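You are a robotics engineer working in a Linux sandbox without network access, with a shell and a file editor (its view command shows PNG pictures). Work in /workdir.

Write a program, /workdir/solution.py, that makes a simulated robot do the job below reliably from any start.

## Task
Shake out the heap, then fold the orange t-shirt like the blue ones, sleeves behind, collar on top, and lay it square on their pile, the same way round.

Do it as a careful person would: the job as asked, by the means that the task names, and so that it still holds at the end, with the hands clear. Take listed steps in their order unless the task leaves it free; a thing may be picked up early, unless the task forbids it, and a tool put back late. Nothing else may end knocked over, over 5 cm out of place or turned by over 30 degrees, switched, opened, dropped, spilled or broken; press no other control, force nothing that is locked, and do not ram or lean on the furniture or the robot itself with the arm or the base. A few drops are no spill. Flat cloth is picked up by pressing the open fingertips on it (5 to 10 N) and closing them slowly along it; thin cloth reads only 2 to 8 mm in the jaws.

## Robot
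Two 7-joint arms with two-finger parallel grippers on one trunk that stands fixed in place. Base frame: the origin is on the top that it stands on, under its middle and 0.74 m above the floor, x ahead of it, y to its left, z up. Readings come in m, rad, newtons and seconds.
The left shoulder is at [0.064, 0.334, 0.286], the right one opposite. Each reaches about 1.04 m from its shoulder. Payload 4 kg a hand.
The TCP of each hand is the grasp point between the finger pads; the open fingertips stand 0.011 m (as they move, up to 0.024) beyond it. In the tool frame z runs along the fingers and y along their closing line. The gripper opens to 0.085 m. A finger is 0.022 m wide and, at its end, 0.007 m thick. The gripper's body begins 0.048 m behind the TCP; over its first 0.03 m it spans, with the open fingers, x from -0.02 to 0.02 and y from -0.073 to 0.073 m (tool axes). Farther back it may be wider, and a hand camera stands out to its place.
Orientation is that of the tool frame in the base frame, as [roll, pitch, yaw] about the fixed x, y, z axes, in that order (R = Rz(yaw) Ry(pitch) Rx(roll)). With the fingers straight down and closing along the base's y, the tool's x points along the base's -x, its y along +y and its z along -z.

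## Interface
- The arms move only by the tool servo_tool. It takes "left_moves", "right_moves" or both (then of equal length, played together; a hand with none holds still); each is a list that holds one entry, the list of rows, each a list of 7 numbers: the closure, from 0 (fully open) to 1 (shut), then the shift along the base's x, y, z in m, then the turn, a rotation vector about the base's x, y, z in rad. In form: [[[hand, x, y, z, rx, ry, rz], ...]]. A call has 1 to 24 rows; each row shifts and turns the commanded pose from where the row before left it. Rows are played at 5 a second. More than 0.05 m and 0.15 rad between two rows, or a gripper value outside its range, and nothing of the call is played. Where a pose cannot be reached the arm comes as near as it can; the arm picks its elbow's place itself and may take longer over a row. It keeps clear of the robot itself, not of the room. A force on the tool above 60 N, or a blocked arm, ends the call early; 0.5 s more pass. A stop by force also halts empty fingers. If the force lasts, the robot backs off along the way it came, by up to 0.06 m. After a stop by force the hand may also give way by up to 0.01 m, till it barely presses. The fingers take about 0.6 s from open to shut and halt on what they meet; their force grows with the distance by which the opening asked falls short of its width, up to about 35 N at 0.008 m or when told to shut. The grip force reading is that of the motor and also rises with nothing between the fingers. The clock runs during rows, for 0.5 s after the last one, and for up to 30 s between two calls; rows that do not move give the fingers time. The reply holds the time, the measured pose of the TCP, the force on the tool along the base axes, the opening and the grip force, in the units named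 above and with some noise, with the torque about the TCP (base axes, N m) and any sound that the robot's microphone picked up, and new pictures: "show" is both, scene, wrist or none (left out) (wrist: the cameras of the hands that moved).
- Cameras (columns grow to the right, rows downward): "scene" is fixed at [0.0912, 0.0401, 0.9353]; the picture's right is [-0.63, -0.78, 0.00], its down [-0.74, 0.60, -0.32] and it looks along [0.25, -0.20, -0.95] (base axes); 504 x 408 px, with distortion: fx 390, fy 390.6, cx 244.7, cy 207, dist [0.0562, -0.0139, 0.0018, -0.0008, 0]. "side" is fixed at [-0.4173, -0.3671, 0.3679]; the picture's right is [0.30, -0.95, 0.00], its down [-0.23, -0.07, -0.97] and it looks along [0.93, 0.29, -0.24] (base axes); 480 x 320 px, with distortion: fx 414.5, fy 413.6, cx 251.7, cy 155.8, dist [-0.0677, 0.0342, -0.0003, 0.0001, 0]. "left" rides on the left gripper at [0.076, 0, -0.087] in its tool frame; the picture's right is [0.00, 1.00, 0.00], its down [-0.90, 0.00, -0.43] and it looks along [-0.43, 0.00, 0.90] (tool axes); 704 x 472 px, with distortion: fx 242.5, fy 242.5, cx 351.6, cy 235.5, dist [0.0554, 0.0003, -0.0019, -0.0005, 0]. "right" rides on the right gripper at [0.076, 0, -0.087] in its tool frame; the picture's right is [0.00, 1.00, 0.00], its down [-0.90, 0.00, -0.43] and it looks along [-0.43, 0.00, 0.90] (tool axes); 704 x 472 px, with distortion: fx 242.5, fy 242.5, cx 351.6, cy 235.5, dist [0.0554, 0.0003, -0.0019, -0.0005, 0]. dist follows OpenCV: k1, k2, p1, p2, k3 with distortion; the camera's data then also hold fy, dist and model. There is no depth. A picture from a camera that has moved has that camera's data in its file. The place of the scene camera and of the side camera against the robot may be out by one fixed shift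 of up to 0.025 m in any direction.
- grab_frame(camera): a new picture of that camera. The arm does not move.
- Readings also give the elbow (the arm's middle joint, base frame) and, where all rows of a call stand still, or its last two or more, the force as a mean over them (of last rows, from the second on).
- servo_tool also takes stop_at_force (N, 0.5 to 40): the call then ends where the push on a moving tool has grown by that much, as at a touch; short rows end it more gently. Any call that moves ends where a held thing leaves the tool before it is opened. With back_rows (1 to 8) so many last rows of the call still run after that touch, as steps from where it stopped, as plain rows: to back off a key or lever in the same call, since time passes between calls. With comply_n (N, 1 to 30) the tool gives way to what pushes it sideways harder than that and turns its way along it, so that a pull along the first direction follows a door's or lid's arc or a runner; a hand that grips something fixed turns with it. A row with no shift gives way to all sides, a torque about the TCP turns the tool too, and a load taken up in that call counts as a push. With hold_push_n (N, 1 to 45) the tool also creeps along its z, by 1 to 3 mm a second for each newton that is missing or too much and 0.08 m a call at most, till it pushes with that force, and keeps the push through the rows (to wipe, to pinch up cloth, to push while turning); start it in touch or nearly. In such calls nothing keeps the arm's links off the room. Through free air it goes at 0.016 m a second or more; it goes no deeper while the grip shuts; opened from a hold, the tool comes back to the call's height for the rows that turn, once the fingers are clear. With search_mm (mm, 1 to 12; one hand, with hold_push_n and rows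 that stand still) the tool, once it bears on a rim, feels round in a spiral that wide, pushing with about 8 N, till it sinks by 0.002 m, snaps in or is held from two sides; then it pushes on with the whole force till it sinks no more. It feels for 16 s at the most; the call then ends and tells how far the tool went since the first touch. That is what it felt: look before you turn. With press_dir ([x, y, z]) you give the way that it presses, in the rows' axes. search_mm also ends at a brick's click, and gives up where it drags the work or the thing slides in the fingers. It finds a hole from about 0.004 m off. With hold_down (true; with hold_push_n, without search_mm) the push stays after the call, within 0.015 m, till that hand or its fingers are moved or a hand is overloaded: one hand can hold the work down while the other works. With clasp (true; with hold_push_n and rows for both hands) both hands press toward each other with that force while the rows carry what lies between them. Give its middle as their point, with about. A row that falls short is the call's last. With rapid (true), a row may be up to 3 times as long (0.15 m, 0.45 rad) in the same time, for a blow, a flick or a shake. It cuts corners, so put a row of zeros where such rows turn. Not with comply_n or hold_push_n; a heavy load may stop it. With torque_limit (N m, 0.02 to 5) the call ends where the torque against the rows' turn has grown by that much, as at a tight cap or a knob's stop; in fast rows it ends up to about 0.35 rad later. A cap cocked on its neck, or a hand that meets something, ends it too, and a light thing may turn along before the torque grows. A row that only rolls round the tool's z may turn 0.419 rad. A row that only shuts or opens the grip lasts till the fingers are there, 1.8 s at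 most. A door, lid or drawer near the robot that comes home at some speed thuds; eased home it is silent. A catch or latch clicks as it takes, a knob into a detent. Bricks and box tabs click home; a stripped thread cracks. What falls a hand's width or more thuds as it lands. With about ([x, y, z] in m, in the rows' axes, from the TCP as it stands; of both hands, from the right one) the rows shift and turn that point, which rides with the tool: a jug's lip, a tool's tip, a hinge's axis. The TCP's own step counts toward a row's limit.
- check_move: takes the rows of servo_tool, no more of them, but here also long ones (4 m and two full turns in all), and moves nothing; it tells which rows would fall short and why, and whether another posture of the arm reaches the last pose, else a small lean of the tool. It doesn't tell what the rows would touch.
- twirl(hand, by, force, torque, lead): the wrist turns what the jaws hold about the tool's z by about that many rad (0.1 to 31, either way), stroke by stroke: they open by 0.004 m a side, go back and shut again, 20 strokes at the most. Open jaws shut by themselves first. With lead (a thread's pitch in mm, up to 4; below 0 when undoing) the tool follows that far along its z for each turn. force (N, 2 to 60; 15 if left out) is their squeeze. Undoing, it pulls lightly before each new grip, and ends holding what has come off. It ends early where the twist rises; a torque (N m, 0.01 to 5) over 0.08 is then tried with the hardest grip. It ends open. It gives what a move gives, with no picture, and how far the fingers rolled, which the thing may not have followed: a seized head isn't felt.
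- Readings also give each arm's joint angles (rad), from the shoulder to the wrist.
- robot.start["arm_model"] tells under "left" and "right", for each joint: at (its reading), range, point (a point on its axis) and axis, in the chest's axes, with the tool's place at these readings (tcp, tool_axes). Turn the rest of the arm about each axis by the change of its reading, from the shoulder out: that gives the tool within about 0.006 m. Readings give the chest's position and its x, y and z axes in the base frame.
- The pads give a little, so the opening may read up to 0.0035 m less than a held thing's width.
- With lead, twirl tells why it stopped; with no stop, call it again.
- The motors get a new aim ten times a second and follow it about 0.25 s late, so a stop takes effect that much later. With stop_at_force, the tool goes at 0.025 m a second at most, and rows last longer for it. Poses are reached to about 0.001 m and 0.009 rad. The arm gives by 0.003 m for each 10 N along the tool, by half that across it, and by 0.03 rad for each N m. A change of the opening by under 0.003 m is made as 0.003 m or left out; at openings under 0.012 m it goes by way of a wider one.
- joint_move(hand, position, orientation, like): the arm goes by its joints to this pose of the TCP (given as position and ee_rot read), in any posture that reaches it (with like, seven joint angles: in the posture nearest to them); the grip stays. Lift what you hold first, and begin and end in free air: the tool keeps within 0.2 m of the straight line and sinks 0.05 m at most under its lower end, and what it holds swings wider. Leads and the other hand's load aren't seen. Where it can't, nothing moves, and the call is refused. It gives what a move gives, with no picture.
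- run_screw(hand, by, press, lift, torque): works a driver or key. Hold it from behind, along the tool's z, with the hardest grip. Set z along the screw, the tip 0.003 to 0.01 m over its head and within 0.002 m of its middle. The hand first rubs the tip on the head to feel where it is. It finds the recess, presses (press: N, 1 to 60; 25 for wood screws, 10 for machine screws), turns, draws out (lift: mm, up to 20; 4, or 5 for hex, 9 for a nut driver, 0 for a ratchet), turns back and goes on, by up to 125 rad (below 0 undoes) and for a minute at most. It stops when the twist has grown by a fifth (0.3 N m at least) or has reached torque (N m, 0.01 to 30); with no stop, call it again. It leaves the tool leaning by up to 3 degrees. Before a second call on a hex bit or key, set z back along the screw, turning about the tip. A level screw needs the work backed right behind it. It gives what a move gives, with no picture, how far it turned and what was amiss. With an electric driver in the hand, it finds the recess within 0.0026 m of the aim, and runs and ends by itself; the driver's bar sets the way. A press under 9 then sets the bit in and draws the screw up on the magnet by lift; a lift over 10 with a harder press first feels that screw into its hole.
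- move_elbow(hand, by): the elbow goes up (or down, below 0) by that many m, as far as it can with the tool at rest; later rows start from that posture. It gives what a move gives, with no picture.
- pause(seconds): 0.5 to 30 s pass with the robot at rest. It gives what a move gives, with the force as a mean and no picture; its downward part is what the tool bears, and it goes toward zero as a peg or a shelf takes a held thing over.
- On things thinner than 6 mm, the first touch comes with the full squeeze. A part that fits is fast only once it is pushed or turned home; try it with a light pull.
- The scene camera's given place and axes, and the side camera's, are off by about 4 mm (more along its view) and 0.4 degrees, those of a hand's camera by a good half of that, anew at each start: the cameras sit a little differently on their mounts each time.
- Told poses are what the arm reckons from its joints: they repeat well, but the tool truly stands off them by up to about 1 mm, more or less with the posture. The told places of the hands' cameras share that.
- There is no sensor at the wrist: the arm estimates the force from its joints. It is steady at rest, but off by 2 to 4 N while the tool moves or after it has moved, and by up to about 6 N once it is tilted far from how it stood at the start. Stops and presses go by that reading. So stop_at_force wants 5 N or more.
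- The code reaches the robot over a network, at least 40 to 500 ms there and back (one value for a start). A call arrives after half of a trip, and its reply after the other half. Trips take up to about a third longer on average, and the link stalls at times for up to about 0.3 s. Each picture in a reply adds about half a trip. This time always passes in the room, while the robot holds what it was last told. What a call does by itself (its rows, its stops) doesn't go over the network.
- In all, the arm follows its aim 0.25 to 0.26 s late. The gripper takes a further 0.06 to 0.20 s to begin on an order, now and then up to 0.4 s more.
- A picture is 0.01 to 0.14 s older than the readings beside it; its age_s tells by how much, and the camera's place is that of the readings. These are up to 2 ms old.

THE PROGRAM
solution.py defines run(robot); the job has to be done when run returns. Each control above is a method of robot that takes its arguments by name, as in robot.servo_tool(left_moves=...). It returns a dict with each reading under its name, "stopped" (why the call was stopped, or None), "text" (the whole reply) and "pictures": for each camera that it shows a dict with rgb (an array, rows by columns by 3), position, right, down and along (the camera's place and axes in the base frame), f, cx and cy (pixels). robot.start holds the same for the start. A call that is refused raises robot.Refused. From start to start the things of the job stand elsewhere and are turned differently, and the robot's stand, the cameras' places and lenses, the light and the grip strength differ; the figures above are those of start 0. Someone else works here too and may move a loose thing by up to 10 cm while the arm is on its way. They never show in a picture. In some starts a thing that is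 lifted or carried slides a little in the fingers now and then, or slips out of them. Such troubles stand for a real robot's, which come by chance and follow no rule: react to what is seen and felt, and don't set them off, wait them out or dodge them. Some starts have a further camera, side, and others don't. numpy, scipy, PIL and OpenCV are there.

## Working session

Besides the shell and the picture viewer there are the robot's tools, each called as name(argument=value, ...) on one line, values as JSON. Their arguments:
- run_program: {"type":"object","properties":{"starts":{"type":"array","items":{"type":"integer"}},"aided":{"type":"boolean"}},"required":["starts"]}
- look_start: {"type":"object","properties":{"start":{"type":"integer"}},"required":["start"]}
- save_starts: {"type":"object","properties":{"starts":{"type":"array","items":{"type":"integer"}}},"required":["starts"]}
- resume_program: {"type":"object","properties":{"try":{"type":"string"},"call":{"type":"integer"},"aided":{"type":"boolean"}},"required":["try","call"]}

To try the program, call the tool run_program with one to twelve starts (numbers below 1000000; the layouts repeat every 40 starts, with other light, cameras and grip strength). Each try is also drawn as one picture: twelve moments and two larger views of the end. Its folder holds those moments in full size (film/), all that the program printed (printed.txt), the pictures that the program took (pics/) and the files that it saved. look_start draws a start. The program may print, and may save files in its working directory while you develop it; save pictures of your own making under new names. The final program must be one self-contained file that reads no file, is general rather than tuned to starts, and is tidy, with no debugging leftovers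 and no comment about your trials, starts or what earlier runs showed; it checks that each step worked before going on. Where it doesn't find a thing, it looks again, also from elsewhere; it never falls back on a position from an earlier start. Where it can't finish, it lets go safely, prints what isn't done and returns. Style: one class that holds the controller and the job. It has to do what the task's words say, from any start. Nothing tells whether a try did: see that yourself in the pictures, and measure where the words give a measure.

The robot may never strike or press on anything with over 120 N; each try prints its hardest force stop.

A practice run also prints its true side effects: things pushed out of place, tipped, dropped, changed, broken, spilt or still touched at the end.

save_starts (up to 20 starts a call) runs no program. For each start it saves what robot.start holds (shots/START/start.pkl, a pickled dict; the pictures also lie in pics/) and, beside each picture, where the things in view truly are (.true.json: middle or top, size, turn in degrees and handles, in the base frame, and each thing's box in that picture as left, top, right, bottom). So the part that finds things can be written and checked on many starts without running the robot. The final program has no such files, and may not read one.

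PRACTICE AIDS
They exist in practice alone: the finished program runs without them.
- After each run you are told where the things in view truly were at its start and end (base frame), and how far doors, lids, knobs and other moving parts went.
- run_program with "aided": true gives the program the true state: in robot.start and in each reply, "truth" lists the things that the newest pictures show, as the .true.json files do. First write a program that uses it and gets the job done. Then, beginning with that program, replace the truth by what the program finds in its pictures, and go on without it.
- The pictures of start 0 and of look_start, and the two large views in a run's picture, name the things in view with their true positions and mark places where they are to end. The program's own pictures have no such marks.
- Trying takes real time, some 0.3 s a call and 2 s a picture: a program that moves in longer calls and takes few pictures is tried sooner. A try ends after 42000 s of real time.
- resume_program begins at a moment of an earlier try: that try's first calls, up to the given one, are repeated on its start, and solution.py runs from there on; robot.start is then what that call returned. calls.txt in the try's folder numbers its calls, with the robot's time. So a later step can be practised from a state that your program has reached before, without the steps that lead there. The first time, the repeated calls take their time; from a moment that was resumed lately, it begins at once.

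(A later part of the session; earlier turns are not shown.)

```bash
cd /workdir; ls; ls dev dev/p; wc -l dev/p/*.py dev/dbg.py; cat dev/p/1_head.py
```

```text
dev
pics
runs
shots
solution.py
start0
v
dev:
base.py
base2.py
build.py
cloth.py
core.py
dbg.py
ds.py
e1.py
e2.py
e3.py
e4.py
g1.py
g2.py
geo.py
h1.py
h2.py
h3.py
h4.py
h5.py
heap0.npy
heap12.npy
heap3.npy
heap6.npy
heap7.npy
jit.py
k1.py
k1.sh
kin.py
lay.pkl
looks009.pkl
mock.py
mock0.py
mont.py
p
sh2.py
sheet.py
t1.py
t2.py
t3.py
t4.py
t5.py
v1.py
v2.py
v3.py
v4.py
vis.py
x1.py
x2.py
x3.py
x4.py
x5.py

dev/p:
1_head.py
2_motion.py
3_vision.py
4_plan.py
5_hand.py
6_job.py
  225 dev/p/1_head.py
  234 dev/p/2_motion.py
  301 dev/p/3_vision.py
  155 dev/p/4_plan.py
  158 dev/p/5_hand.py
  252 dev/p/6_job.py
  104 dev/dbg.py
 1429 total
"""Shake out a heaped t-shirt, fold it like the ones on the pile and lay it on them.

The heap is drawn out by its ends, then laid down by the sleeves and by the hem till
it lies flat and face down. Its sides are folded in and its hem is folded up to the
shoulders. Taken by the fold, it is turned over as it is laid on the pile.
"""
import itertools
from collections import namedtuple

import cv2
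import numpy as np
from numpy.linalg import norm
from scipy import ndimage
from scipy.spatial.distance import cdist
from scipy.spatial.transform import Rotation

# The arms. Lengths are in m and angles in rad, in the base frame.
HANDS = ("left", "right")
OTHER = {"left": "right", "right": "left"}
SIDE = {"left": 1, "right": -1}
SHOULDER = {hand: np.array([0.06, 0.33 * SIDE[hand], 0.2857]) for hand in HANDS}
UPPER_ARM, FOREARM, HAND = 0.4208, 0.3143, 0.3095
OPEN = 0.085
HELD = 0.0012
YAW_RANGE = 2.65
IMPOSSIBLE = 120
TIME_LIMIT = 1200

# A pose is the TCP's place, the heading of the hand camera's side, the tilt of the
# wrist from the vertical as a vector along the table, and the opening of the jaws.
XY, XYZ, Z, YAW, LEAN, GAP = slice(0, 2), slice(0, 3), 2, 3, slice(4, 6), 6
LEANS = np.array([lean for lean in itertools.product(np.arange(-7, 8) * 0.13, repeat=2)
                  if norm(lean) < 0.95])

# Balls that cover a hand: towards its camera, across the jaws, towards the wrist, radius.
HAND_BALLS = np.array([
    (0, 0, 0, 0.018), (0, 0.03, 0.05, 0.026), (0, -0.03, 0.05, 0.026), (0, 0, 0.09, 0.042),
    (0, 0, 0.14, 0.042), (0, 0, 0.2, 0.04), (0, 0, 0.255, 0.043), (0, 0, 0.31, 0.058),
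    (0.078, 0, 0.095, 0.025), (0.055, 0.022, 0.165, 0.028), (0.055, -0.022, 0.165, 0.028)])
ARM_RADII = np.r_[HAND_BALLS[:, 3], 0.046, 0.05, 0.056, 0.08, 0.058, 0.054, 0.05, 0.05]
IN_HAND, IN_UPPER_ARM = slice(0, len(HAND_BALLS)), slice(-3, None)

# Balls that cover the camera post and the foot of each arm: x, y, z, radius.
POST = np.array([(0, 0, 0.02, 0.046)]
                + [(x, 0, 0.09, 0.025) for x in np.arange(-0.09, 0.07, 0.0375)]
                + [(-0.28 * (z - 0.1), 0, z, 0.024) for z in np.arange(0.14, 0.85, 0.05)])
FEET = np.array([(*SHOULDER[hand][XY], z, radius) for hand in HANDS
                 for z, radius in ((0.04, 0.05), (0.11, 0.05), (0.18, 0.05), (0.2857, 0.065))])
STAND = np.r_[POST, FEET]
UPRIGHTS = np.array([(0, 0), SHOULDER["left"][XY], SHOULDER["right"][XY]])

# The shirt lying flat, x across it and y from the hem to the collar.
HALF_WIDTH, LENGTH, STAR = 0.157, 0.42, np.array([0.0, 0.265])
HALF_OUTLINE = [(HALF_WIDTH, 0), (HALF_WIDTH, 0.255), (0.19, 0.248), (0.225, 0.335),
                (0.125, 0.385), (0.048, LENGTH), (0.02, 0.405)]
OUTLINE = np.array(HALF_OUTLINE + [(-x, y) for x, y in HALF_OUTLINE[::-1]])
CORNERS = np.array([(-HALF_WIDTH, 0), (HALF_WIDTH, 0)])
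CUFFS = np.array([(-0.215, 0.315), (0.215, 0.315)])
FOLD_LINE = 0.091
PILE_HEIGHT = 0.042

# Pictures are redrawn as seen from above, on this grid.
CELL = 0.002
GRID = np.stack(np.meshgrid(np.arange(-0.2, 0.8, CELL), np.arange(-0.7, 0.7, CELL),
                            indexing="ij"), -1)
UPRIGHT_DISTANCE = norm(GRID[..., None, :] - UPRIGHTS, axis=-1).min(-1)

# A place to pinch and the heading from it out of the cloth. At a tip the jaws close
# across that heading. At an edge they close along it, and only the outer finger moves.
Spot = namedtuple("Spot", "point out at_edge gap")
View = namedtuple("View", "rgb seen table orange blue white")
Cloth = namedtuple("Cloth", "mask points outline star view")
Pile = namedtuple("Pile", "centre collar size")
Shape = namedtuple("Shape", "match face_up corners cuffs")
Flat = namedtuple("Flat", "hem ahead share")
Plan = namedtuple("Plan", "cost spots grasps choice")

# Where hands end a drag, its direction, and 1 or -1 as the first point is left or right.
Lay = namedtuple("Lay", "end drag side")

# A way to hold the shirt and drag it down. It gives the distance between the hands, the
# length that hangs, how far the held tips point ahead, and the sides allowed with their
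# costs. The rest is in the lay's axes, for side 1: the boxes that need free table (half
# width, front, rear, weight), and the pairs of points to be pinched later, by any hands
# (`pinches`) or by the left and the right one (`handed`).
Hold = namedtuple("Hold", "span drop splay sides boxes pinches handed")
BY_ONE_TIP = Hold(
    0.0, 0.46, 1.57, sides=((1, 0),),
    boxes=((0.05, -0.05, -0.3, 0.1), (0.05, -0.33, -0.47, 0.3)),
    pinches=(((0, 0), (0, -0.44)), ((0.04, 0), (0.04, -0.35)), ((-0.04, 0), (-0.04, -0.35))),
    handed=())
BY_THE_ENDS = Hold(
    0.44, 0.27, 0.0, sides=((1, 0), (-1, 0)),
    boxes=((0.22, 0.01, -0.1, 0.03), (0.13, -0.14, -0.29, 0.05)),
    pinches=(((-0.21, -0.02), (0.1, -0.28)), ((-0.1, -0.28), (0.21, -0.02))), handed=())
BY_THE_SLEEVES = Hold(
    0.4, 0.3, 0.0, sides=((1, 0), (-1, 4)),
    boxes=((0.2, 0.01, -0.04, 0.02), (0.15, -0.08, -0.22, 0.03), (0.16, -0.27, -0.32, 0.2)),
    pinches=(), handed=(((-0.14, -0.29), (0.14, -0.29)),))
BY_THE_HEM = Hold(
    0.285, 0.4, 0.8, sides=((-1, 0),),
    boxes=((0.1, 0.02, -0.37, 0.3), (0.155, 0.02, -0.33, 0.06), (0.21, -0.25, -0.32, 0.02),
           (0.05, -0.395, -0.395, 0.3)),
    pinches=(((0.13, 0), (0.175, -0.28)), ((-0.13, 0), (-0.175, -0.28))),
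    handed=(((-0.07, 0), (0.07, 0)), ((-0.07, -0.19), (0.07, -0.19)),
            ((-0.07, -0.35), (0.07, -0.35))))
TO_CHANGE_HANDS = Hold(
    0.285, 0.4, 0.8, sides=((1, 2), (-1, 0)),
    boxes=((0.15, 0.02, -0.08, 0.2), (0.15, -0.12, -0.3, 0.02), (0.05, -0.38, -0.38, 0.02)),
    pinches=(), handed=(((-0.14, 0), (0.14, 0)),))


class Setback(Exception):
    """A step did not have the effect that the next one needs."""


def wrap(angle):
    return (angle + np.pi) % (2 * np.pi) - np.pi


def unit(vector):
    return vector / np.maximum(norm(vector, axis=-1, keepdims=True), 1e-9)


def heading(vector):
    return np.arctan2(vector[..., 1], vector[..., 0])


def bearing(line):
    """The heading of a line from the right hand to the left, with no jump unless they cross."""
    return np.pi / 2 + wrap(heading(line) - np.pi / 2)


def towards(angle):
    return np.stack([np.cos(angle), np.sin(angle)], -1)


def left_of(vector):
    return np.stack([-vector[..., 1], vector[..., 0]], -1)


def place(origin, ahead, points):
    """Base coordinates of points given as (to the right, ahead) from an origin."""
    points = np.asarray(points, float)
    return origin + points[..., 1:] * ahead - points[..., :1] * left_of(ahead)


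def local(origin, ahead, points):
    """The inverse of place."""
    offset = points - origin
    return np.stack([-(offset * left_of(ahead)).sum(-1), (offset * ahead).sum(-1)], -1)


def excess(amount, scale):
    """A penalty for the part of an amount that lies above zero."""
    return (np.maximum(amount, 0) / scale) ** 2


def tangle(left, right):
    """A penalty for arms that come close, seen from above, with hands at these places."""
    shares = np.array([[0.4], [0.6], [0.8], [1]])
    left, right = (SHOULDER[hand][XY] + shares * (at[..., None, :] - SHOULDER[hand][XY])
                   for hand, at in zip(HANDS, (left, right)))
    return excess(0.125 - norm(left[..., None, :] - right[..., None, :, :], axis=-1)
                  .min((-1, -2)), 0.02)


def lookup(image, points):
    """The values of an image on the grid at places on the table."""
    index = np.rint((points - GRID[0, 0]) / CELL).astype(int)
    index = np.clip(index, 0, np.array(GRID.shape[:2]) - 1)
    return image[index[..., 0], index[..., 1]]


def disc(radius):
    return cv2.getStructuringElement(cv2.MORPH_ELLIPSE, (2 * round(radius / CELL) + 1,) * 2)


def grown(mask, radius):
    return cv2.dilate(mask.astype(np.uint8), disc(radius)) > 0


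def despeckled(mask, radius):
    return cv2.morphologyEx(mask.astype(np.uint8), cv2.MORPH_OPEN, disc(radius)) > 0


def largest(mask):
    labels, count = ndimage.label(mask)
    return labels == 1 + np.argmax(np.bincount(labels.ravel())[1:]) if count else mask


def hull(mask):
    filled = np.zeros(mask.shape, np.uint8)
    if mask.any():
        cv2.fillConvexPoly(filled, cv2.convexHull(cv2.findNonZero(mask.astype(np.uint8))), 1)
    return filled > 0


def area(mask):
    return np.count_nonzero(mask) * CELL ** 2


def pose(xy, z, yaw=0.0, lean=(0, 0), gap=OPEN):
    return np.r_[xy, z, yaw, lean, gap]


def moved(start, xy=None, z=None, yaw=None, lean=None, gap=None):
    """A copy of a pose, or of many, with some parts replaced."""
    result = np.array(start, float)
    for part, value in ((XY, xy), (Z, z), (YAW, yaw), (LEAN, lean), (GAP, gap)):
        if value is not None:
            result[..., part] = value
    return result


def rotation(poses):
    yaw, lean = poses[..., YAW, None], poses[..., LEAN]
    tilt = Rotation.from_rotvec(np.concatenate([left_of(lean), 0 * yaw], -1))
    return tilt * Rotation.from_rotvec(yaw * [0, 0, 1]) * Rotation.from_rotvec([np.pi, 0, 0])


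def fingertip(gap):
    """How far the fingertips stand beyond the TCP at an opening."""
    return np.sqrt(0.057 ** 2 - (gap / 2 - 0.006) ** 2) - 0.0327
```

```bash
cd /workdir; cat dev/p/2_motion.py
```

```text
class ShirtFolder:
    """Drives both arms through the job."""

    def __init__(self, robot):
        self.robot = robot
        self.reading = robot.start
        self.at = {hand: self.measured(hand) for hand in HANDS}
        self.random = np.random.default_rng(0)
        self.tint = {}
        self.edge_distance = None
        self.pile = None
        self.places = {}
        self.centre = None
        self.shapes = self.folded_shapes()
        self.ease = {hand: self.ease_map(hand) for hand in HANDS}

    # The model of the arms

    @staticmethod
    def limbs(hand, poses):
        """The centres of the balls that cover an arm with its elbow up."""
        lean, yaw = poses[..., LEAN], poses[..., YAW]
        tilt = norm(lean, axis=-1, keepdims=True)
        up = np.concatenate([lean * np.sinc(tilt / np.pi), np.cos(tilt)], -1)
        out = np.stack([np.cos(yaw), np.sin(yaw), 0 * yaw], -1)
        out -= (out * up).sum(-1, keepdims=True) / (1 + up[..., 2:]) * (up + [0, 0, 1])
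        axes = np.stack([out, np.cross(up, out), up], -2)
        wrist = poses[..., XYZ] + HAND * up
        reach = norm(wrist - SHOULDER[hand], axis=-1, keepdims=True)
        ray = (wrist - SHOULDER[hand]) / reach
        along = np.minimum((UPPER_ARM ** 2 - FOREARM ** 2 + reach ** 2) / (2 * reach), UPPER_ARM)
        elbow = (SHOULDER[hand] + ray * along
                 + unit([0, 0, 1] - ray * ray[..., 2:]) * np.sqrt(UPPER_ARM ** 2 - along ** 2))
        arm = ([wrist + (elbow - wrist) * share for share in (0.25, 0.5, 0.75, 1)]
               + [elbow + (SHOULDER[hand] - elbow) * share for share in (0.2, 0.4, 0.6, 0.8)])
        return np.concatenate([poses[..., None, XYZ] + HAND_BALLS[:, :3] @ axes,
                               np.stack(arm, -2)], -2)

    def strain(self, hand, poses):
        """How near each pose brings an arm to its limits or to the robot's stand."""
        balls = self.limbs(hand, poses)
        tip, wrist, elbow = balls[:, 0], balls[:, 7], balls[:, -5]
        reach = norm(wrist - SHOULDER[hand], axis=1)
        bend = np.arccos(np.clip((unit(wrist - elbow) * unit(tip - wrist)).sum(1), -1, 1))
        arm = wrist[:, XY] - SHOULDER[hand][XY]
        twist = poses[:, YAW] - heading(arm)
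        gaps = (cdist(balls.reshape(-1, 3), STAND[:, :3]).reshape(len(poses), -1, len(STAND))
                - ARM_RADII[:, None] - STAND[:, 3])
        own = (norm(balls[:, :4, None] - balls[:, None, IN_UPPER_ARM], axis=-1)
               - ARM_RADII[:4, None] - ARM_RADII[IN_UPPER_ARM])
        gap = np.min([gaps[:, IN_HAND].min((1, 2)), gaps[:, :, :len(POST)].min((1, 2)),
                      own.min((1, 2)), (balls[:, 3:, 2] - ARM_RADII[3:]).min(1)], 0)
        return (excess(0.265 - reach, 0.006) + excess(reach - 0.7, 0.008)
                + excess(bend - 1.9, 0.04) + excess(abs(twist) - YAW_RANGE, 0.1)
                + excess(0.17 - norm(arm, axis=1), 0.02) + excess(abs(heading(arm)) - 1.7, 0.1)
                + excess(0.028 - gap, 0.007))

    def crowding(self, left, right):
        """How near the arms come to each other, for each pair of their poses."""
        distances = cdist(self.limbs("left", left).reshape(-1, 3),
                          self.limbs("right", right).reshape(-1, 3))
        gaps = (distances.reshape(len(left), len(ARM_RADII), len(right), -1)
                - ARM_RADII[:, None, None] - ARM_RADII)
        crossing = np.minimum(tangle(left[:, None, XY], right[:, XY]), 12)
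        return excess(0.035 - gaps.min((1, 3)), 0.008) + crossing

    def ease_map(self, hand):
        """The least strain of a hand over the table, coarsely, at three heights."""
        places = GRID[::10, ::10].reshape(-1, 2)
        outward = unit(places - SHOULDER[hand][XY])
        poses = np.zeros((len(places), 7))
        maps = []
        for z in (0.03, 0.22, 0.42):
            costs = [3 * tilt ** 2 + self.strain(hand, moved(
                poses, places, z, heading(outward) + turn, outward * tilt))
                for tilt in np.arange(-0.8, 0.7, 0.16) for turn in (-1.5, 1.5)]
            coarse = np.minimum(np.min(costs, 0), 30).reshape(GRID[::10, ::10].shape[:2])
            maps.append(ndimage.map_coordinates(
                coarse, np.indices(GRID.shape[:2]) / 10, order=1, mode="nearest"))
        return maps

    # Moving

    def measured(self, hand):
        place_now = np.array(self.reading[hand + "_position"], float)
        turn = Rotation.from_euler("xyz", self.reading[hand + "_ee_rot"])
        up = -turn.apply([0, 0, 1])
        lean = unit(up[XY]) * np.arccos(np.clip(up[Z], -1, 1))
        yaw = heading((Rotation.from_rotvec(np.r_[-left_of(lean), 0]) * turn).apply([1, 0, 0]))
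        arm = heading(place_now + HAND * up - SHOULDER[hand])
        gap = 0.0 if self.reading[hand + "_grip_width"] < 0.012 else OPEN
        return pose(place_now[XY], place_now[Z], arm + wrap(yaw - arm), lean, gap)

    def holds(self, hand):
        return self.at[hand][GAP] == 0 and self.reading[hand + "_grip_width"] > HELD

    def route(self, ways, start=None, fixed_end=False):
        """Lean the hands along their ways so that the arms reach and keep clear.

        The leans given in the ways are wishes. Returns the cost and the new ways.
        """
        start = start or self.at
        count = len(next(iter(ways.values())))
        options, costs = {}, {}
        for hand in HANDS:
            options[hand], costs[hand] = [start[hand][None]], [np.zeros(1)]
            for index in range(count):
                wish = ways[hand][index] if hand in ways else start[hand]
                if hand not in ways or (fixed_end and index == count - 1):
                    poses = wish[None]
                else:
                    poses = moved(np.tile(wish, (len(LEANS), 1)), lean=LEANS + wish[LEAN])
                cost = self.strain(hand, poses) + 3 * ((poses - wish) ** 2).sum(1)
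                best = np.argsort(cost)[:14]
                options[hand].append(poses[best])
                costs[hand].append(cost[best])
        total, links = np.zeros(1), []
        for index in range(1, count + 1):
            left, right = (8 * cdist(options[hand][index][:, LEAN],
                                     options[hand][index - 1][:, LEAN]) ** 2 for hand in HANDS)
            steps = left[:, None, :, None] + right[None, :, None, :]
            steps = steps.reshape(-1, len(total)) + total
            here = (self.crowding(options["left"][index], options["right"][index])
                    + costs["left"][index][:, None] + costs["right"][index])
            links.append(steps.argmin(1))
            total = steps.min(1) + here.ravel()
        state, chosen = total.argmin(), {hand: [] for hand in HANDS}
        for index in range(count, 0, -1):
            for hand, pick in zip(HANDS, divmod(state, len(options["right"][index]))):
                chosen[hand].insert(0, options[hand][index][pick])
            state = links[index - 1][state]
        return total.min() / np.sqrt(count), {hand: np.array(chosen[hand]) for hand in ways}

    def rows_along(self, ways, step=0.047):
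        """The poses from the present ones through the ways, no more than a row apart."""
        turn = 0.42 if step > 0.05 else 0.14
        full = {hand: np.vstack([self.at[hand], way]) for hand, way in ways.items()}
        counts = 0
        for way in full.values():
            change = np.diff(way, axis=0)
            tilt = norm(change[:, LEAN], axis=1)
            swing = np.hypot(abs(change[:, YAW]) + 0.45 * tilt, tilt)
            counts = np.maximum(counts, np.maximum(norm(change[:, XYZ], axis=1) / step, swing / turn))
        times = np.concatenate([[0]] + [index + np.linspace(0, 1, int(count) + 2)[1:]
                                        for index, count in enumerate(counts)])
        return {hand: np.stack([np.interp(times, np.arange(len(way)), column)
                                for column in way.T], 1) for hand, way in full.items()}

    def play(self, ways, step=0.047, **options):
        """Move hands through lists of poses. Returns why the robot stopped, if it did."""
        poses = self.rows_along(ways, step)
        if step > 0.05:
            options["rapid"] = True
        for first in range(0, len(next(iter(poses.values()))) - 1, 24):
            moves = {}
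            for hand in ways:
                part = poses[hand][first:first + 25]
                turns = (rotation(part[1:]) * rotation(part[:-1]).inv()).as_rotvec()
                rows = np.c_[np.clip(1 - part[1:, GAP] / OPEN, 0, 1),
                             np.diff(part[:, XYZ], axis=0), turns]
                moves[hand + "_moves"] = [rows.tolist()]
                self.at[hand] = part[-1]
            self.reading = self.robot.servo_tool(**moves, **options)
            for hand in HANDS:
                self.take_stock(hand)
            if self.reading["stopped"]:
                return self.reading["stopped"]
        return None

    def take_stock(self, hand):
        """Adopt the measured pose unless the commanded one is only loaded."""
        now, aim = self.measured(hand), self.at[hand]
        loaded = aim[GAP] == 0 or aim[Z] < 0.075
        if self.reading["stopped"] or not loaded or norm(now[XYZ] - aim[XYZ]) > 0.009:
            self.at[hand] = moved(now, gap=aim[GAP])

    def move(self, ways, **options):
        """Play ways that have to run to their end and must not lose what is held."""
        holding = [hand for hand in ways if self.holds(hand) and ways[hand][-1][GAP] == 0]
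        stopped = self.play(ways, **options)
        if stopped:
            raise Setback(stopped)
        if not all(self.holds(hand) for hand in holding):
            raise Setback("the shirt slipped from the fingers")

    def travel(self, goals, fixed_end=True):
        """Bring empty hands to poses by the least strained of a few arcs."""
        plans = []
        for height, leader in itertools.product((0.17, 0.33), (None, *goals)):
            if leader and len(goals) == 1:
                continue
            ways = {}
            for hand, goal in goals.items():
                start, shoulder = self.at[hand], SHOULDER[hand][XY]
                ends = np.array([start[XY], goal[XY]]) - shoulder
                shares = np.linspace(0, 1, 7)
                if leader:
                    shares = np.clip(np.linspace(0, 1.6, 10) - 0.6 * (hand != leader), 0, 1)
                way = start + shares[:, None] * (goal - start)
                way[:, XY] = shoulder + (np.interp(shares, (0, 1), norm(ends, axis=1))[:, None]
                                         * towards(np.interp(shares, (0, 1), heading(ends))))
                way[:, Z] = np.maximum(way[:, Z], height)
                way[:, GAP] = goal[GAP]
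                ways[hand] = np.vstack([way, goal])
            cost, ways = self.route(ways, fixed_end=fixed_end)
            plans.append((cost + height + 0.5 * bool(leader), ways))
            if cost < 2:
                break
        self.move(min(plans, key=lambda plan: plan[0])[1], step=0.11)

    def square_elbow(self, hand):
        """Undo the drift of an elbow from its upright plane, which the model assumes."""
        if abs(self.reading[hand + "_joint angles"][2]) < 0.3:
            return
        here = self.at[hand]
        balls = self.limbs(hand, here) - SHOULDER[hand]
        arm = heading(balls[7])
        upper, fore, tool = (np.arctan2(link[XY] @ towards(arm), link[Z]) for link in
                             (balls[-5], balls[7] - balls[-5], balls[0] - balls[7]))
        like = [-SIDE[hand] * arm, upper, 0, wrap(fore - upper), 0, wrap(tool - fore),
                SIDE[hand] * (arm - here[YAW])]
        try:
            self.reading = self.robot.joint_move(
                hand=hand, position=here[XYZ].tolist(), like=[float(q) for q in like],
                orientation=rotation(here).as_euler("xyz").tolist())
        except self.robot.Refused:
            return
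        self.at[hand] = moved(self.measured(hand), gap=here[GAP])

    @staticmethod
    def parked(hand):
        return pose((0.36, 0.5 * SIDE[hand]), 0.33)
```

```bash
cd /workdir; cat dev/p/3_vision.py
```

```text
    # Seeing

    def view(self, camera, height=None):
        """Take a picture, redraw it from above and sort its colours."""
        picture = self.robot.grab_frame(camera=camera)["pictures"][camera]
        eye = np.array(picture["position"], float)
        level = self.ground(GRID) + 0.005 if height is None else np.full(GRID.shape[:2], height)
        rays = np.dstack([GRID, level]) - eye
        x, y, depth = (rays @ np.array(picture[axis]) for axis in ("right", "down", "along"))
        x, y = x / np.maximum(depth, 0.01), y / np.maximum(depth, 0.01)
        k1, k2, p1, p2, k3 = picture.get("dist", np.zeros(5))
        r2 = np.minimum(x * x + y * y, 4)
        scale = 1 + r2 * (k1 + r2 * (k2 + r2 * k3))
        column = (x * scale + 2 * p1 * x * y + p2 * (r2 + 2 * x * x)) * picture["f"] + picture["cx"]
        row = ((y * scale + 2 * p2 * x * y + p1 * (r2 + 2 * y * y))
               * picture.get("fy", picture["f"]) + picture["cy"])
        rows, columns = picture["rgb"].shape[:2]
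        seen = (r2 < 4) & (column > 2) & (column < columns - 3) & (row > 2) & (row < rows - 3)
        seen &= ~self.hidden(camera, eye, rays[::4, ::4])
        if height is None:
            for z in (PILE_HEIGHT / 2, PILE_HEIGHT):
                passes = eye[XY] + rays[..., XY] * (z - eye[Z]) / rays[..., 2:]
                seen &= (level > z) | (self.pile_distance(passes) > -0.003)
        rgb = cv2.remap(picture["rgb"], column.astype(np.float32), row.astype(np.float32),
                        cv2.INTER_LINEAR)

        shade = np.log(cv2.GaussianBlur(rgb, (3, 3), 0) + 8.0)
        colour = np.dstack([shade[..., 0] - shade[..., 1], shade[..., 2] - shade[..., 1],
                            shade[..., 1]])
        green = seen & (colour[..., 0] < -0.06) & (colour[..., 1] < 0.02) & (shade[..., 1] > 4)
        if green.sum() < 500:
            green = np.ones_like(seen)
        tint = self.tint.setdefault(camera, np.median(colour[green][:, :2], 0))
        red, blue, light = np.moveaxis(colour - [*tint, np.median(colour[green][:, 2])], -1, 0)
        warmth = red - blue
        seen &= ~grown(despeckled((light < -0.6) & (abs(warmth) < 0.3), 0.004), 0.004)
        return View(rgb, seen, table=seen & (abs(red) < 0.11) & (abs(blue) < 0.11),
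                    orange=seen & (warmth > 0.42), blue=seen & (warmth < -0.2),
                    white=seen & (abs(warmth) <= 0.42) & (red > 0.08) & (light > 0.2))

    def hidden(self, camera, eye, rays):
        """The cells that the robot hides from a camera."""
        balls = [STAND]
        for hand in HANDS:
            arm = np.c_[self.limbs(hand, self.at[hand]), ARM_RADII]
            balls.append(arm[len(HAND_BALLS):] if hand == camera else arm)
        balls = np.concatenate(balls)
        offsets = balls[:, :3] - eye
        along = unit(rays) @ offsets.T
        blocked = (along > 0) & ((offsets ** 2).sum(1) - along ** 2 < balls[:, 3] ** 2)
        return np.kron(blocked.any(-1), np.ones((4, 4), bool))

    def hold_camera_over(self, centre, points=None, height=0.55):
        """Bring a hand's camera over a place and park the other hand. Returns the hand."""
        choices = []
        for hand, turn, tilt, drop in itertools.product(
                HANDS, np.arange(-1.5, 1.6, 0.5), (0, 0.2), (0, 0.05, 0.1, 0.15)):
            yaw = heading(centre - SHOULDER[hand][XY]) + turn
            ahead = towards(yaw)
            goal = pose(centre + ahead * ((height - drop) * np.tan(0.13 - tilt) - 0.076 + 0.087 * tilt),
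                        height - drop - 0.087 - 0.076 * tilt, yaw, -ahead * tilt)
            depth = 0 if points is None else np.ptp(points @ ahead)
            cost = (self.strain(hand, goal[None])[0] + 12 * drop + 3 * tilt + 8 * depth
                    + 0.3 * abs(turn) + self.tangle_with_parked(hand, goal))
            choices.append((cost, hand, goal))
        _, hand, goal = min(choices, key=lambda choice: choice[0])
        self.travel({hand: goal, OTHER[hand]: self.parked(OTHER[hand])})
        for each in HANDS:
            self.square_elbow(each)
        self.play({hand: [self.at[hand]]})
        return hand

    def tangle_with_parked(self, hand, goal):
        poses = {hand: goal, OTHER[hand]: self.parked(OTHER[hand])}
        return self.crowding(poses["left"][None], poses["right"][None])[0, 0]

    def survey(self):
        """Find the table top, the heap and the pile."""
        for reach, spread in ((0.38, 0.28), (0.3, 0.2), (0.42, 0.4)):
            self.travel({hand: pose((reach, spread * SIDE[hand]), 0.44) for hand in HANDS})
            self.play({"left": [self.at["left"]]})
            views = [self.view(hand, 0.0) for hand in HANDS]
            self.travel({hand: self.parked(hand) for hand in HANDS})
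            views.append(self.view("scene", 0.0))
            parts = [largest(despeckled(view.table, 0.012)) for view in views]
            top = hull(np.any(parts, 0) | (norm(GRID, axis=-1) < 0.06))
            self.edge_distance = CELL * (ndimage.distance_transform_edt(top)
                                         - ndimage.distance_transform_edt(~top))
            heap, pile = (max((largest(despeckled(getattr(view, colour) & top, 0.006))
                               for view in views), key=area) for colour in ("orange", "blue"))
            if area(heap) > 0.003 and area(pile) > 0.003:
                self.centre = GRID[heap].mean(0)
                self.find_pile(GRID[pile].mean(0))
                return
        raise Setback("the heap or the pile is not to be seen")

    def find_pile(self, near):
        """Measure the pile from straight above. Its print lies at the end of the fold."""
        for _ in range(3):
            view = self.view(self.hold_camera_over(near, height=0.48), PILE_HEIGHT - 0.006)
            blue = self.blue_mask(view)
            if area(blue) < 0.003:
                continue
            centre, sides, angle = cv2.minAreaRect(GRID[blue].astype(np.float32))
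            centre, offset = np.array(centre), norm(centre - near)
            near = centre
            star = largest(despeckled(view.white & hull(blue), 0.004))
            if offset < 0.04 and star.any() and 0.16 < min(sides) and max(sides) < 0.28:
                collar = towards(np.radians(angle + 90 * (sides[1] > sides[0])))
                collar *= np.sign(collar @ (centre - GRID[star].mean(0)))
                self.pile = Pile(centre, collar, np.sort(sides))
                self.places.clear()
                return
        raise Setback("the pile could not be measured")

    def pile_distance(self, points):
        """How far points lie outside the pile; negative on it."""
        if self.pile is None:
            return np.ones(points.shape[:-1])
        beyond = abs(local(self.pile.centre, self.pile.collar, points)) - self.pile.size / 2
        return norm(np.maximum(beyond, 0), axis=-1) + np.minimum(beyond.max(-1), 0)

    def ground(self, points):
        return PILE_HEIGHT * (self.pile_distance(points) < 0)

    def shirt_mask(self, view):
        """The shirt, and its print if that shows."""
        orange = despeckled(view.orange & (self.edge_distance > -0.004), 0.002)
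        labels, count = ndimage.label(despeckled(view.white & hull(largest(orange)), 0.002))
        star = np.zeros_like(orange)
        for label in range(1, count + 1):
            patch = labels == label
            rim = grown(patch, 0.008) & ~grown(patch, 0.002)
            if rim.any() and orange[rim].mean() > 0.4 and view.blue[rim].mean() < 0.08:
                star |= patch
        mask = largest(orange | (grown(star, 0.004) & hull(largest(orange))))
        return ndimage.binary_fill_holes(mask), star

    def look(self, expected=None, height=None):
        """Find the shirt, from more than one place if a part of it is out of sight."""
        centre = self.centre if expected is None else expected.mean(0)
        merged = None
        for attempt in range(5):
            view = self.view(self.hold_camera_over(centre, expected), height)
            if self.pile_has_moved(view):
                self.find_pile(GRID[self.blue_mask(view)].mean(0))
                view = self.view(self.hold_camera_over(centre, expected), height)
            if merged is not None:
                fill = view.seen & ~merged.seen
                view = View(np.where(fill[..., None], view.rgb, merged.rgb),
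                            *(np.where(fill, new, old) for new, old in zip(view[1:], merged[1:])))
            mask, star = self.shirt_mask(view)
            if area(mask) < 0.004:
                merged, expected = None, None
                centre = np.array([0.28, 0.2 * (attempt % 3 - 1)])
                continue
            unseen = grown(mask, 0.006) & ~view.seen & (UPRIGHT_DISTANCE > 0.09)
            self.centre = GRID[mask].mean(0)
            if merged is not None or (area(unseen) < 2e-4 and norm(self.centre - centre) < 0.1):
                outline = GRID[mask & ~ndimage.binary_erosion(mask)]
                return Cloth(mask, GRID[mask], outline, star, view)
            if norm(self.centre - centre) < 0.1:
                merged, centre = view, (GRID[unseen].mean(0) + self.centre) / 2
            else:
                centre = self.centre
        raise Setback("the shirt is not to be seen")

    def blue_mask(self, view):
        return largest(despeckled(view.blue & (self.edge_distance > 0), 0.004))

    def pile_has_moved(self, view):
        distance = self.pile_distance(GRID)
        return (area(self.blue_mask(view) & (distance > 0.045)) > 0.001
                or area(despeckled(view.table & (distance < -0.012), 0.004)) > 0.001)

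    def still_there(self, cloth, hand, point):
        """Whether a hovering hand sees the shirt and the pile as they lay before."""
        view = self.view(hand)
        near = view.seen & cloth.view.seen & (norm(GRID - point, axis=-1) < 0.07)
        missing = near & ~grown(~cloth.mask, 0.014) & view.table
        extra = near & ~grown(cloth.mask, 0.04) & view.orange & (self.edge_distance > 0.01)
        return area(missing | extra) < 0.0006 and not self.pile_has_moved(view)

    # Recognising how the shirt lies

    @staticmethod
    def thumbnail(mask, spot, ahead):
        """A coarse picture of a mask around a cell, with a direction upward."""
        axes = 4 * np.array([-left_of(ahead), ahead])[:, ::-1].T
        warp = np.c_[axes, np.array(spot)[::-1] - axes @ [39.5, 39.5]]
        flags = cv2.INTER_LINEAR | cv2.WARP_INVERSE_MAP
        soft = cv2.blur(mask.astype(np.float32), (5, 5))
        return cv2.warpAffine(soft, warp, (80, 80), flags=flags).ravel()

    def folded_shapes(self):
        """The outlines of the shirt folded once, along any line, and where that line is."""
        pictures, layouts = [], []
        for normal in towards(np.radians(np.arange(0, 360, 5))):
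            extent = (OUTLINE @ normal).max()
            for flap in np.arange(0, extent - normal @ (0, LENGTH / 2), 0.015):
                origin = normal * (extent - flap)
                outline = local(origin, normal, OUTLINE) / CELL
                picture = np.zeros((280, 480), np.uint8)
                for mirror in (1, -1):
                    cells = outline * (-1, mirror) + (240, 280)
                    cv2.fillPoly(picture, [np.int32(cells * 16)], 1, shift=4)
                moments = cv2.moments(picture)
                row, column = np.array([moments["m01"], moments["m10"]]) / moments["m00"]
                pictures.append(self.thumbnail(picture, (row, column), np.array([1.0, 0.0])))
                layouts.append((origin, normal, np.array([240 - column, row - 280]) * CELL))
        return np.array(pictures), layouts

    def recognise(self, cloth, drag):
        """Match the shirt, just laid down along a direction, to one folded once.

        Its corners and cuffs, left before right as seen from above, are None where they
        are covered, and so is the face that is up where the flap may cover the print.
        """
        pictures, layouts = self.shapes
        centre = cloth.points.mean(0)
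        aheads = towards(heading(drag) + np.radians(np.arange(-20, 21, 2.5)))
        seen = np.array([self.thumbnail(cloth.mask, (centre - GRID[0, 0]) / CELL, ahead)
                         for ahead in aheads])
        common = pictures @ seen.T
        match = common / ((pictures ** 2).sum(1)[:, None] + (seen ** 2).sum(1) - common)
        starred = area(cloth.star) > 0.0003
        if starred:
            stars = np.array([self.folded(layout, STAR) for layout in layouts])
            found = local(centre, aheads, GRID[cloth.star].mean(0))
            match -= np.maximum(cdist(stars, found) - 0.045, 0)
        index, turn = np.unravel_index(match.argmax(), match.shape)
        origin, normal, _ = layout = layouts[index]

        def at(point):
            return place(centre, aheads[turn], self.folded(layout, point))

        def covered(point):
            twin = point - 2 * ((point - origin) @ normal) * normal
            return cv2.pointPolygonTest(OUTLINE.astype(np.float32), tuple(twin), True)

        def landmark(point):
            if covered(point) > 0.028:
                return None
            inside = point + 0.06 * unit(np.array([0, 0.23]) - point)
            outward = unit(at(point) - at(inside))
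            return self.tip_near(cloth, at(point), outward)

        face_up = None if covered(STAR) > 0 else False
        if starred:
            face_up = bool((STAR - origin) @ normal < 0.02)
        return Shape(match[index, turn], face_up, [landmark(point) for point in CORNERS],
                     [landmark(point) for point in CUFFS])

    @staticmethod
    def folded(layout, points):
        """Where points of the flat shirt come to lie, from the middle of the folded one."""
        origin, normal, middle = layout
        points = local(origin, normal, points)
        points[..., 1] = -abs(points[..., 1])
        return points - middle

    @staticmethod
    def tip_near(cloth, point, outward):
        """The point of the outline that sticks out farthest near a place, if there is one."""
        near = cloth.outline[norm(cloth.outline - point, axis=1) < 0.055]
        return near[np.argmax(near @ outward)] if len(near) else None

    def fit_flat(self, cloth, collar):
        """Bend the outline of the flat shirt onto the one seen.

        Returns the middle of the hem, the direction to the collar and the share of
        the outline, sleeves aside, that is where it should be.
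        """
        samples = np.concatenate([
            np.linspace(a, b, int(norm(b - a) / 0.006), endpoint=False)
            for a, b in zip(OUTLINE, np.roll(OUTLINE, -1, 0))])
        x, y = abs(samples[:, 0]), samples[:, 1]
        samples = samples[(y < 0.22) | (x < 0.115)]

        def basis(points):
            x, y = points[:, 0], points[:, 1] - LENGTH / 2
            return np.c_[np.ones_like(x), x, y, 5 * x * y, 5 * y * y]

        start = place(cloth.points.mean(0), collar, samples - (0, 0.21))
        rigid = np.linalg.lstsq(basis(samples), start, rcond=None)[0]
        terms, stiffness = rigid, np.diag([0, 0.02, 0.02, 0.05, 0.05])
        for reach in np.geomspace(0.04, 0.008, 40):
            guess = basis(samples) @ terms
            distances = cdist(guess, cloth.outline)
            nearest, miss = cloth.outline[distances.argmin(1)], distances.min(1)
            visible = (lookup(self.edge_distance, guess) > 0.004) & lookup(cloth.view.seen, guess)
            weighted = basis(samples).T * visible / (1 + (miss / reach) ** 4)
            prior = terms * [[1], [1], [1], [0], [0]]
            terms = np.linalg.solve(weighted @ basis(samples) + stiffness,
                                    weighted @ nearest + stiffness @ prior)
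        hem, waist, neck = basis(np.array([(0, 0), (0, 0.13), (0, LENGTH)])) @ terms
        ahead = unit(neck - waist)
        sizes = norm(terms[1:3], axis=1)
        share = np.mean(miss[visible] < 0.012) * (0.9 < sizes.min() and sizes.max() < 1.1)
        return Flat(neck + ahead * ((hem - neck) @ ahead), ahead, share)
```

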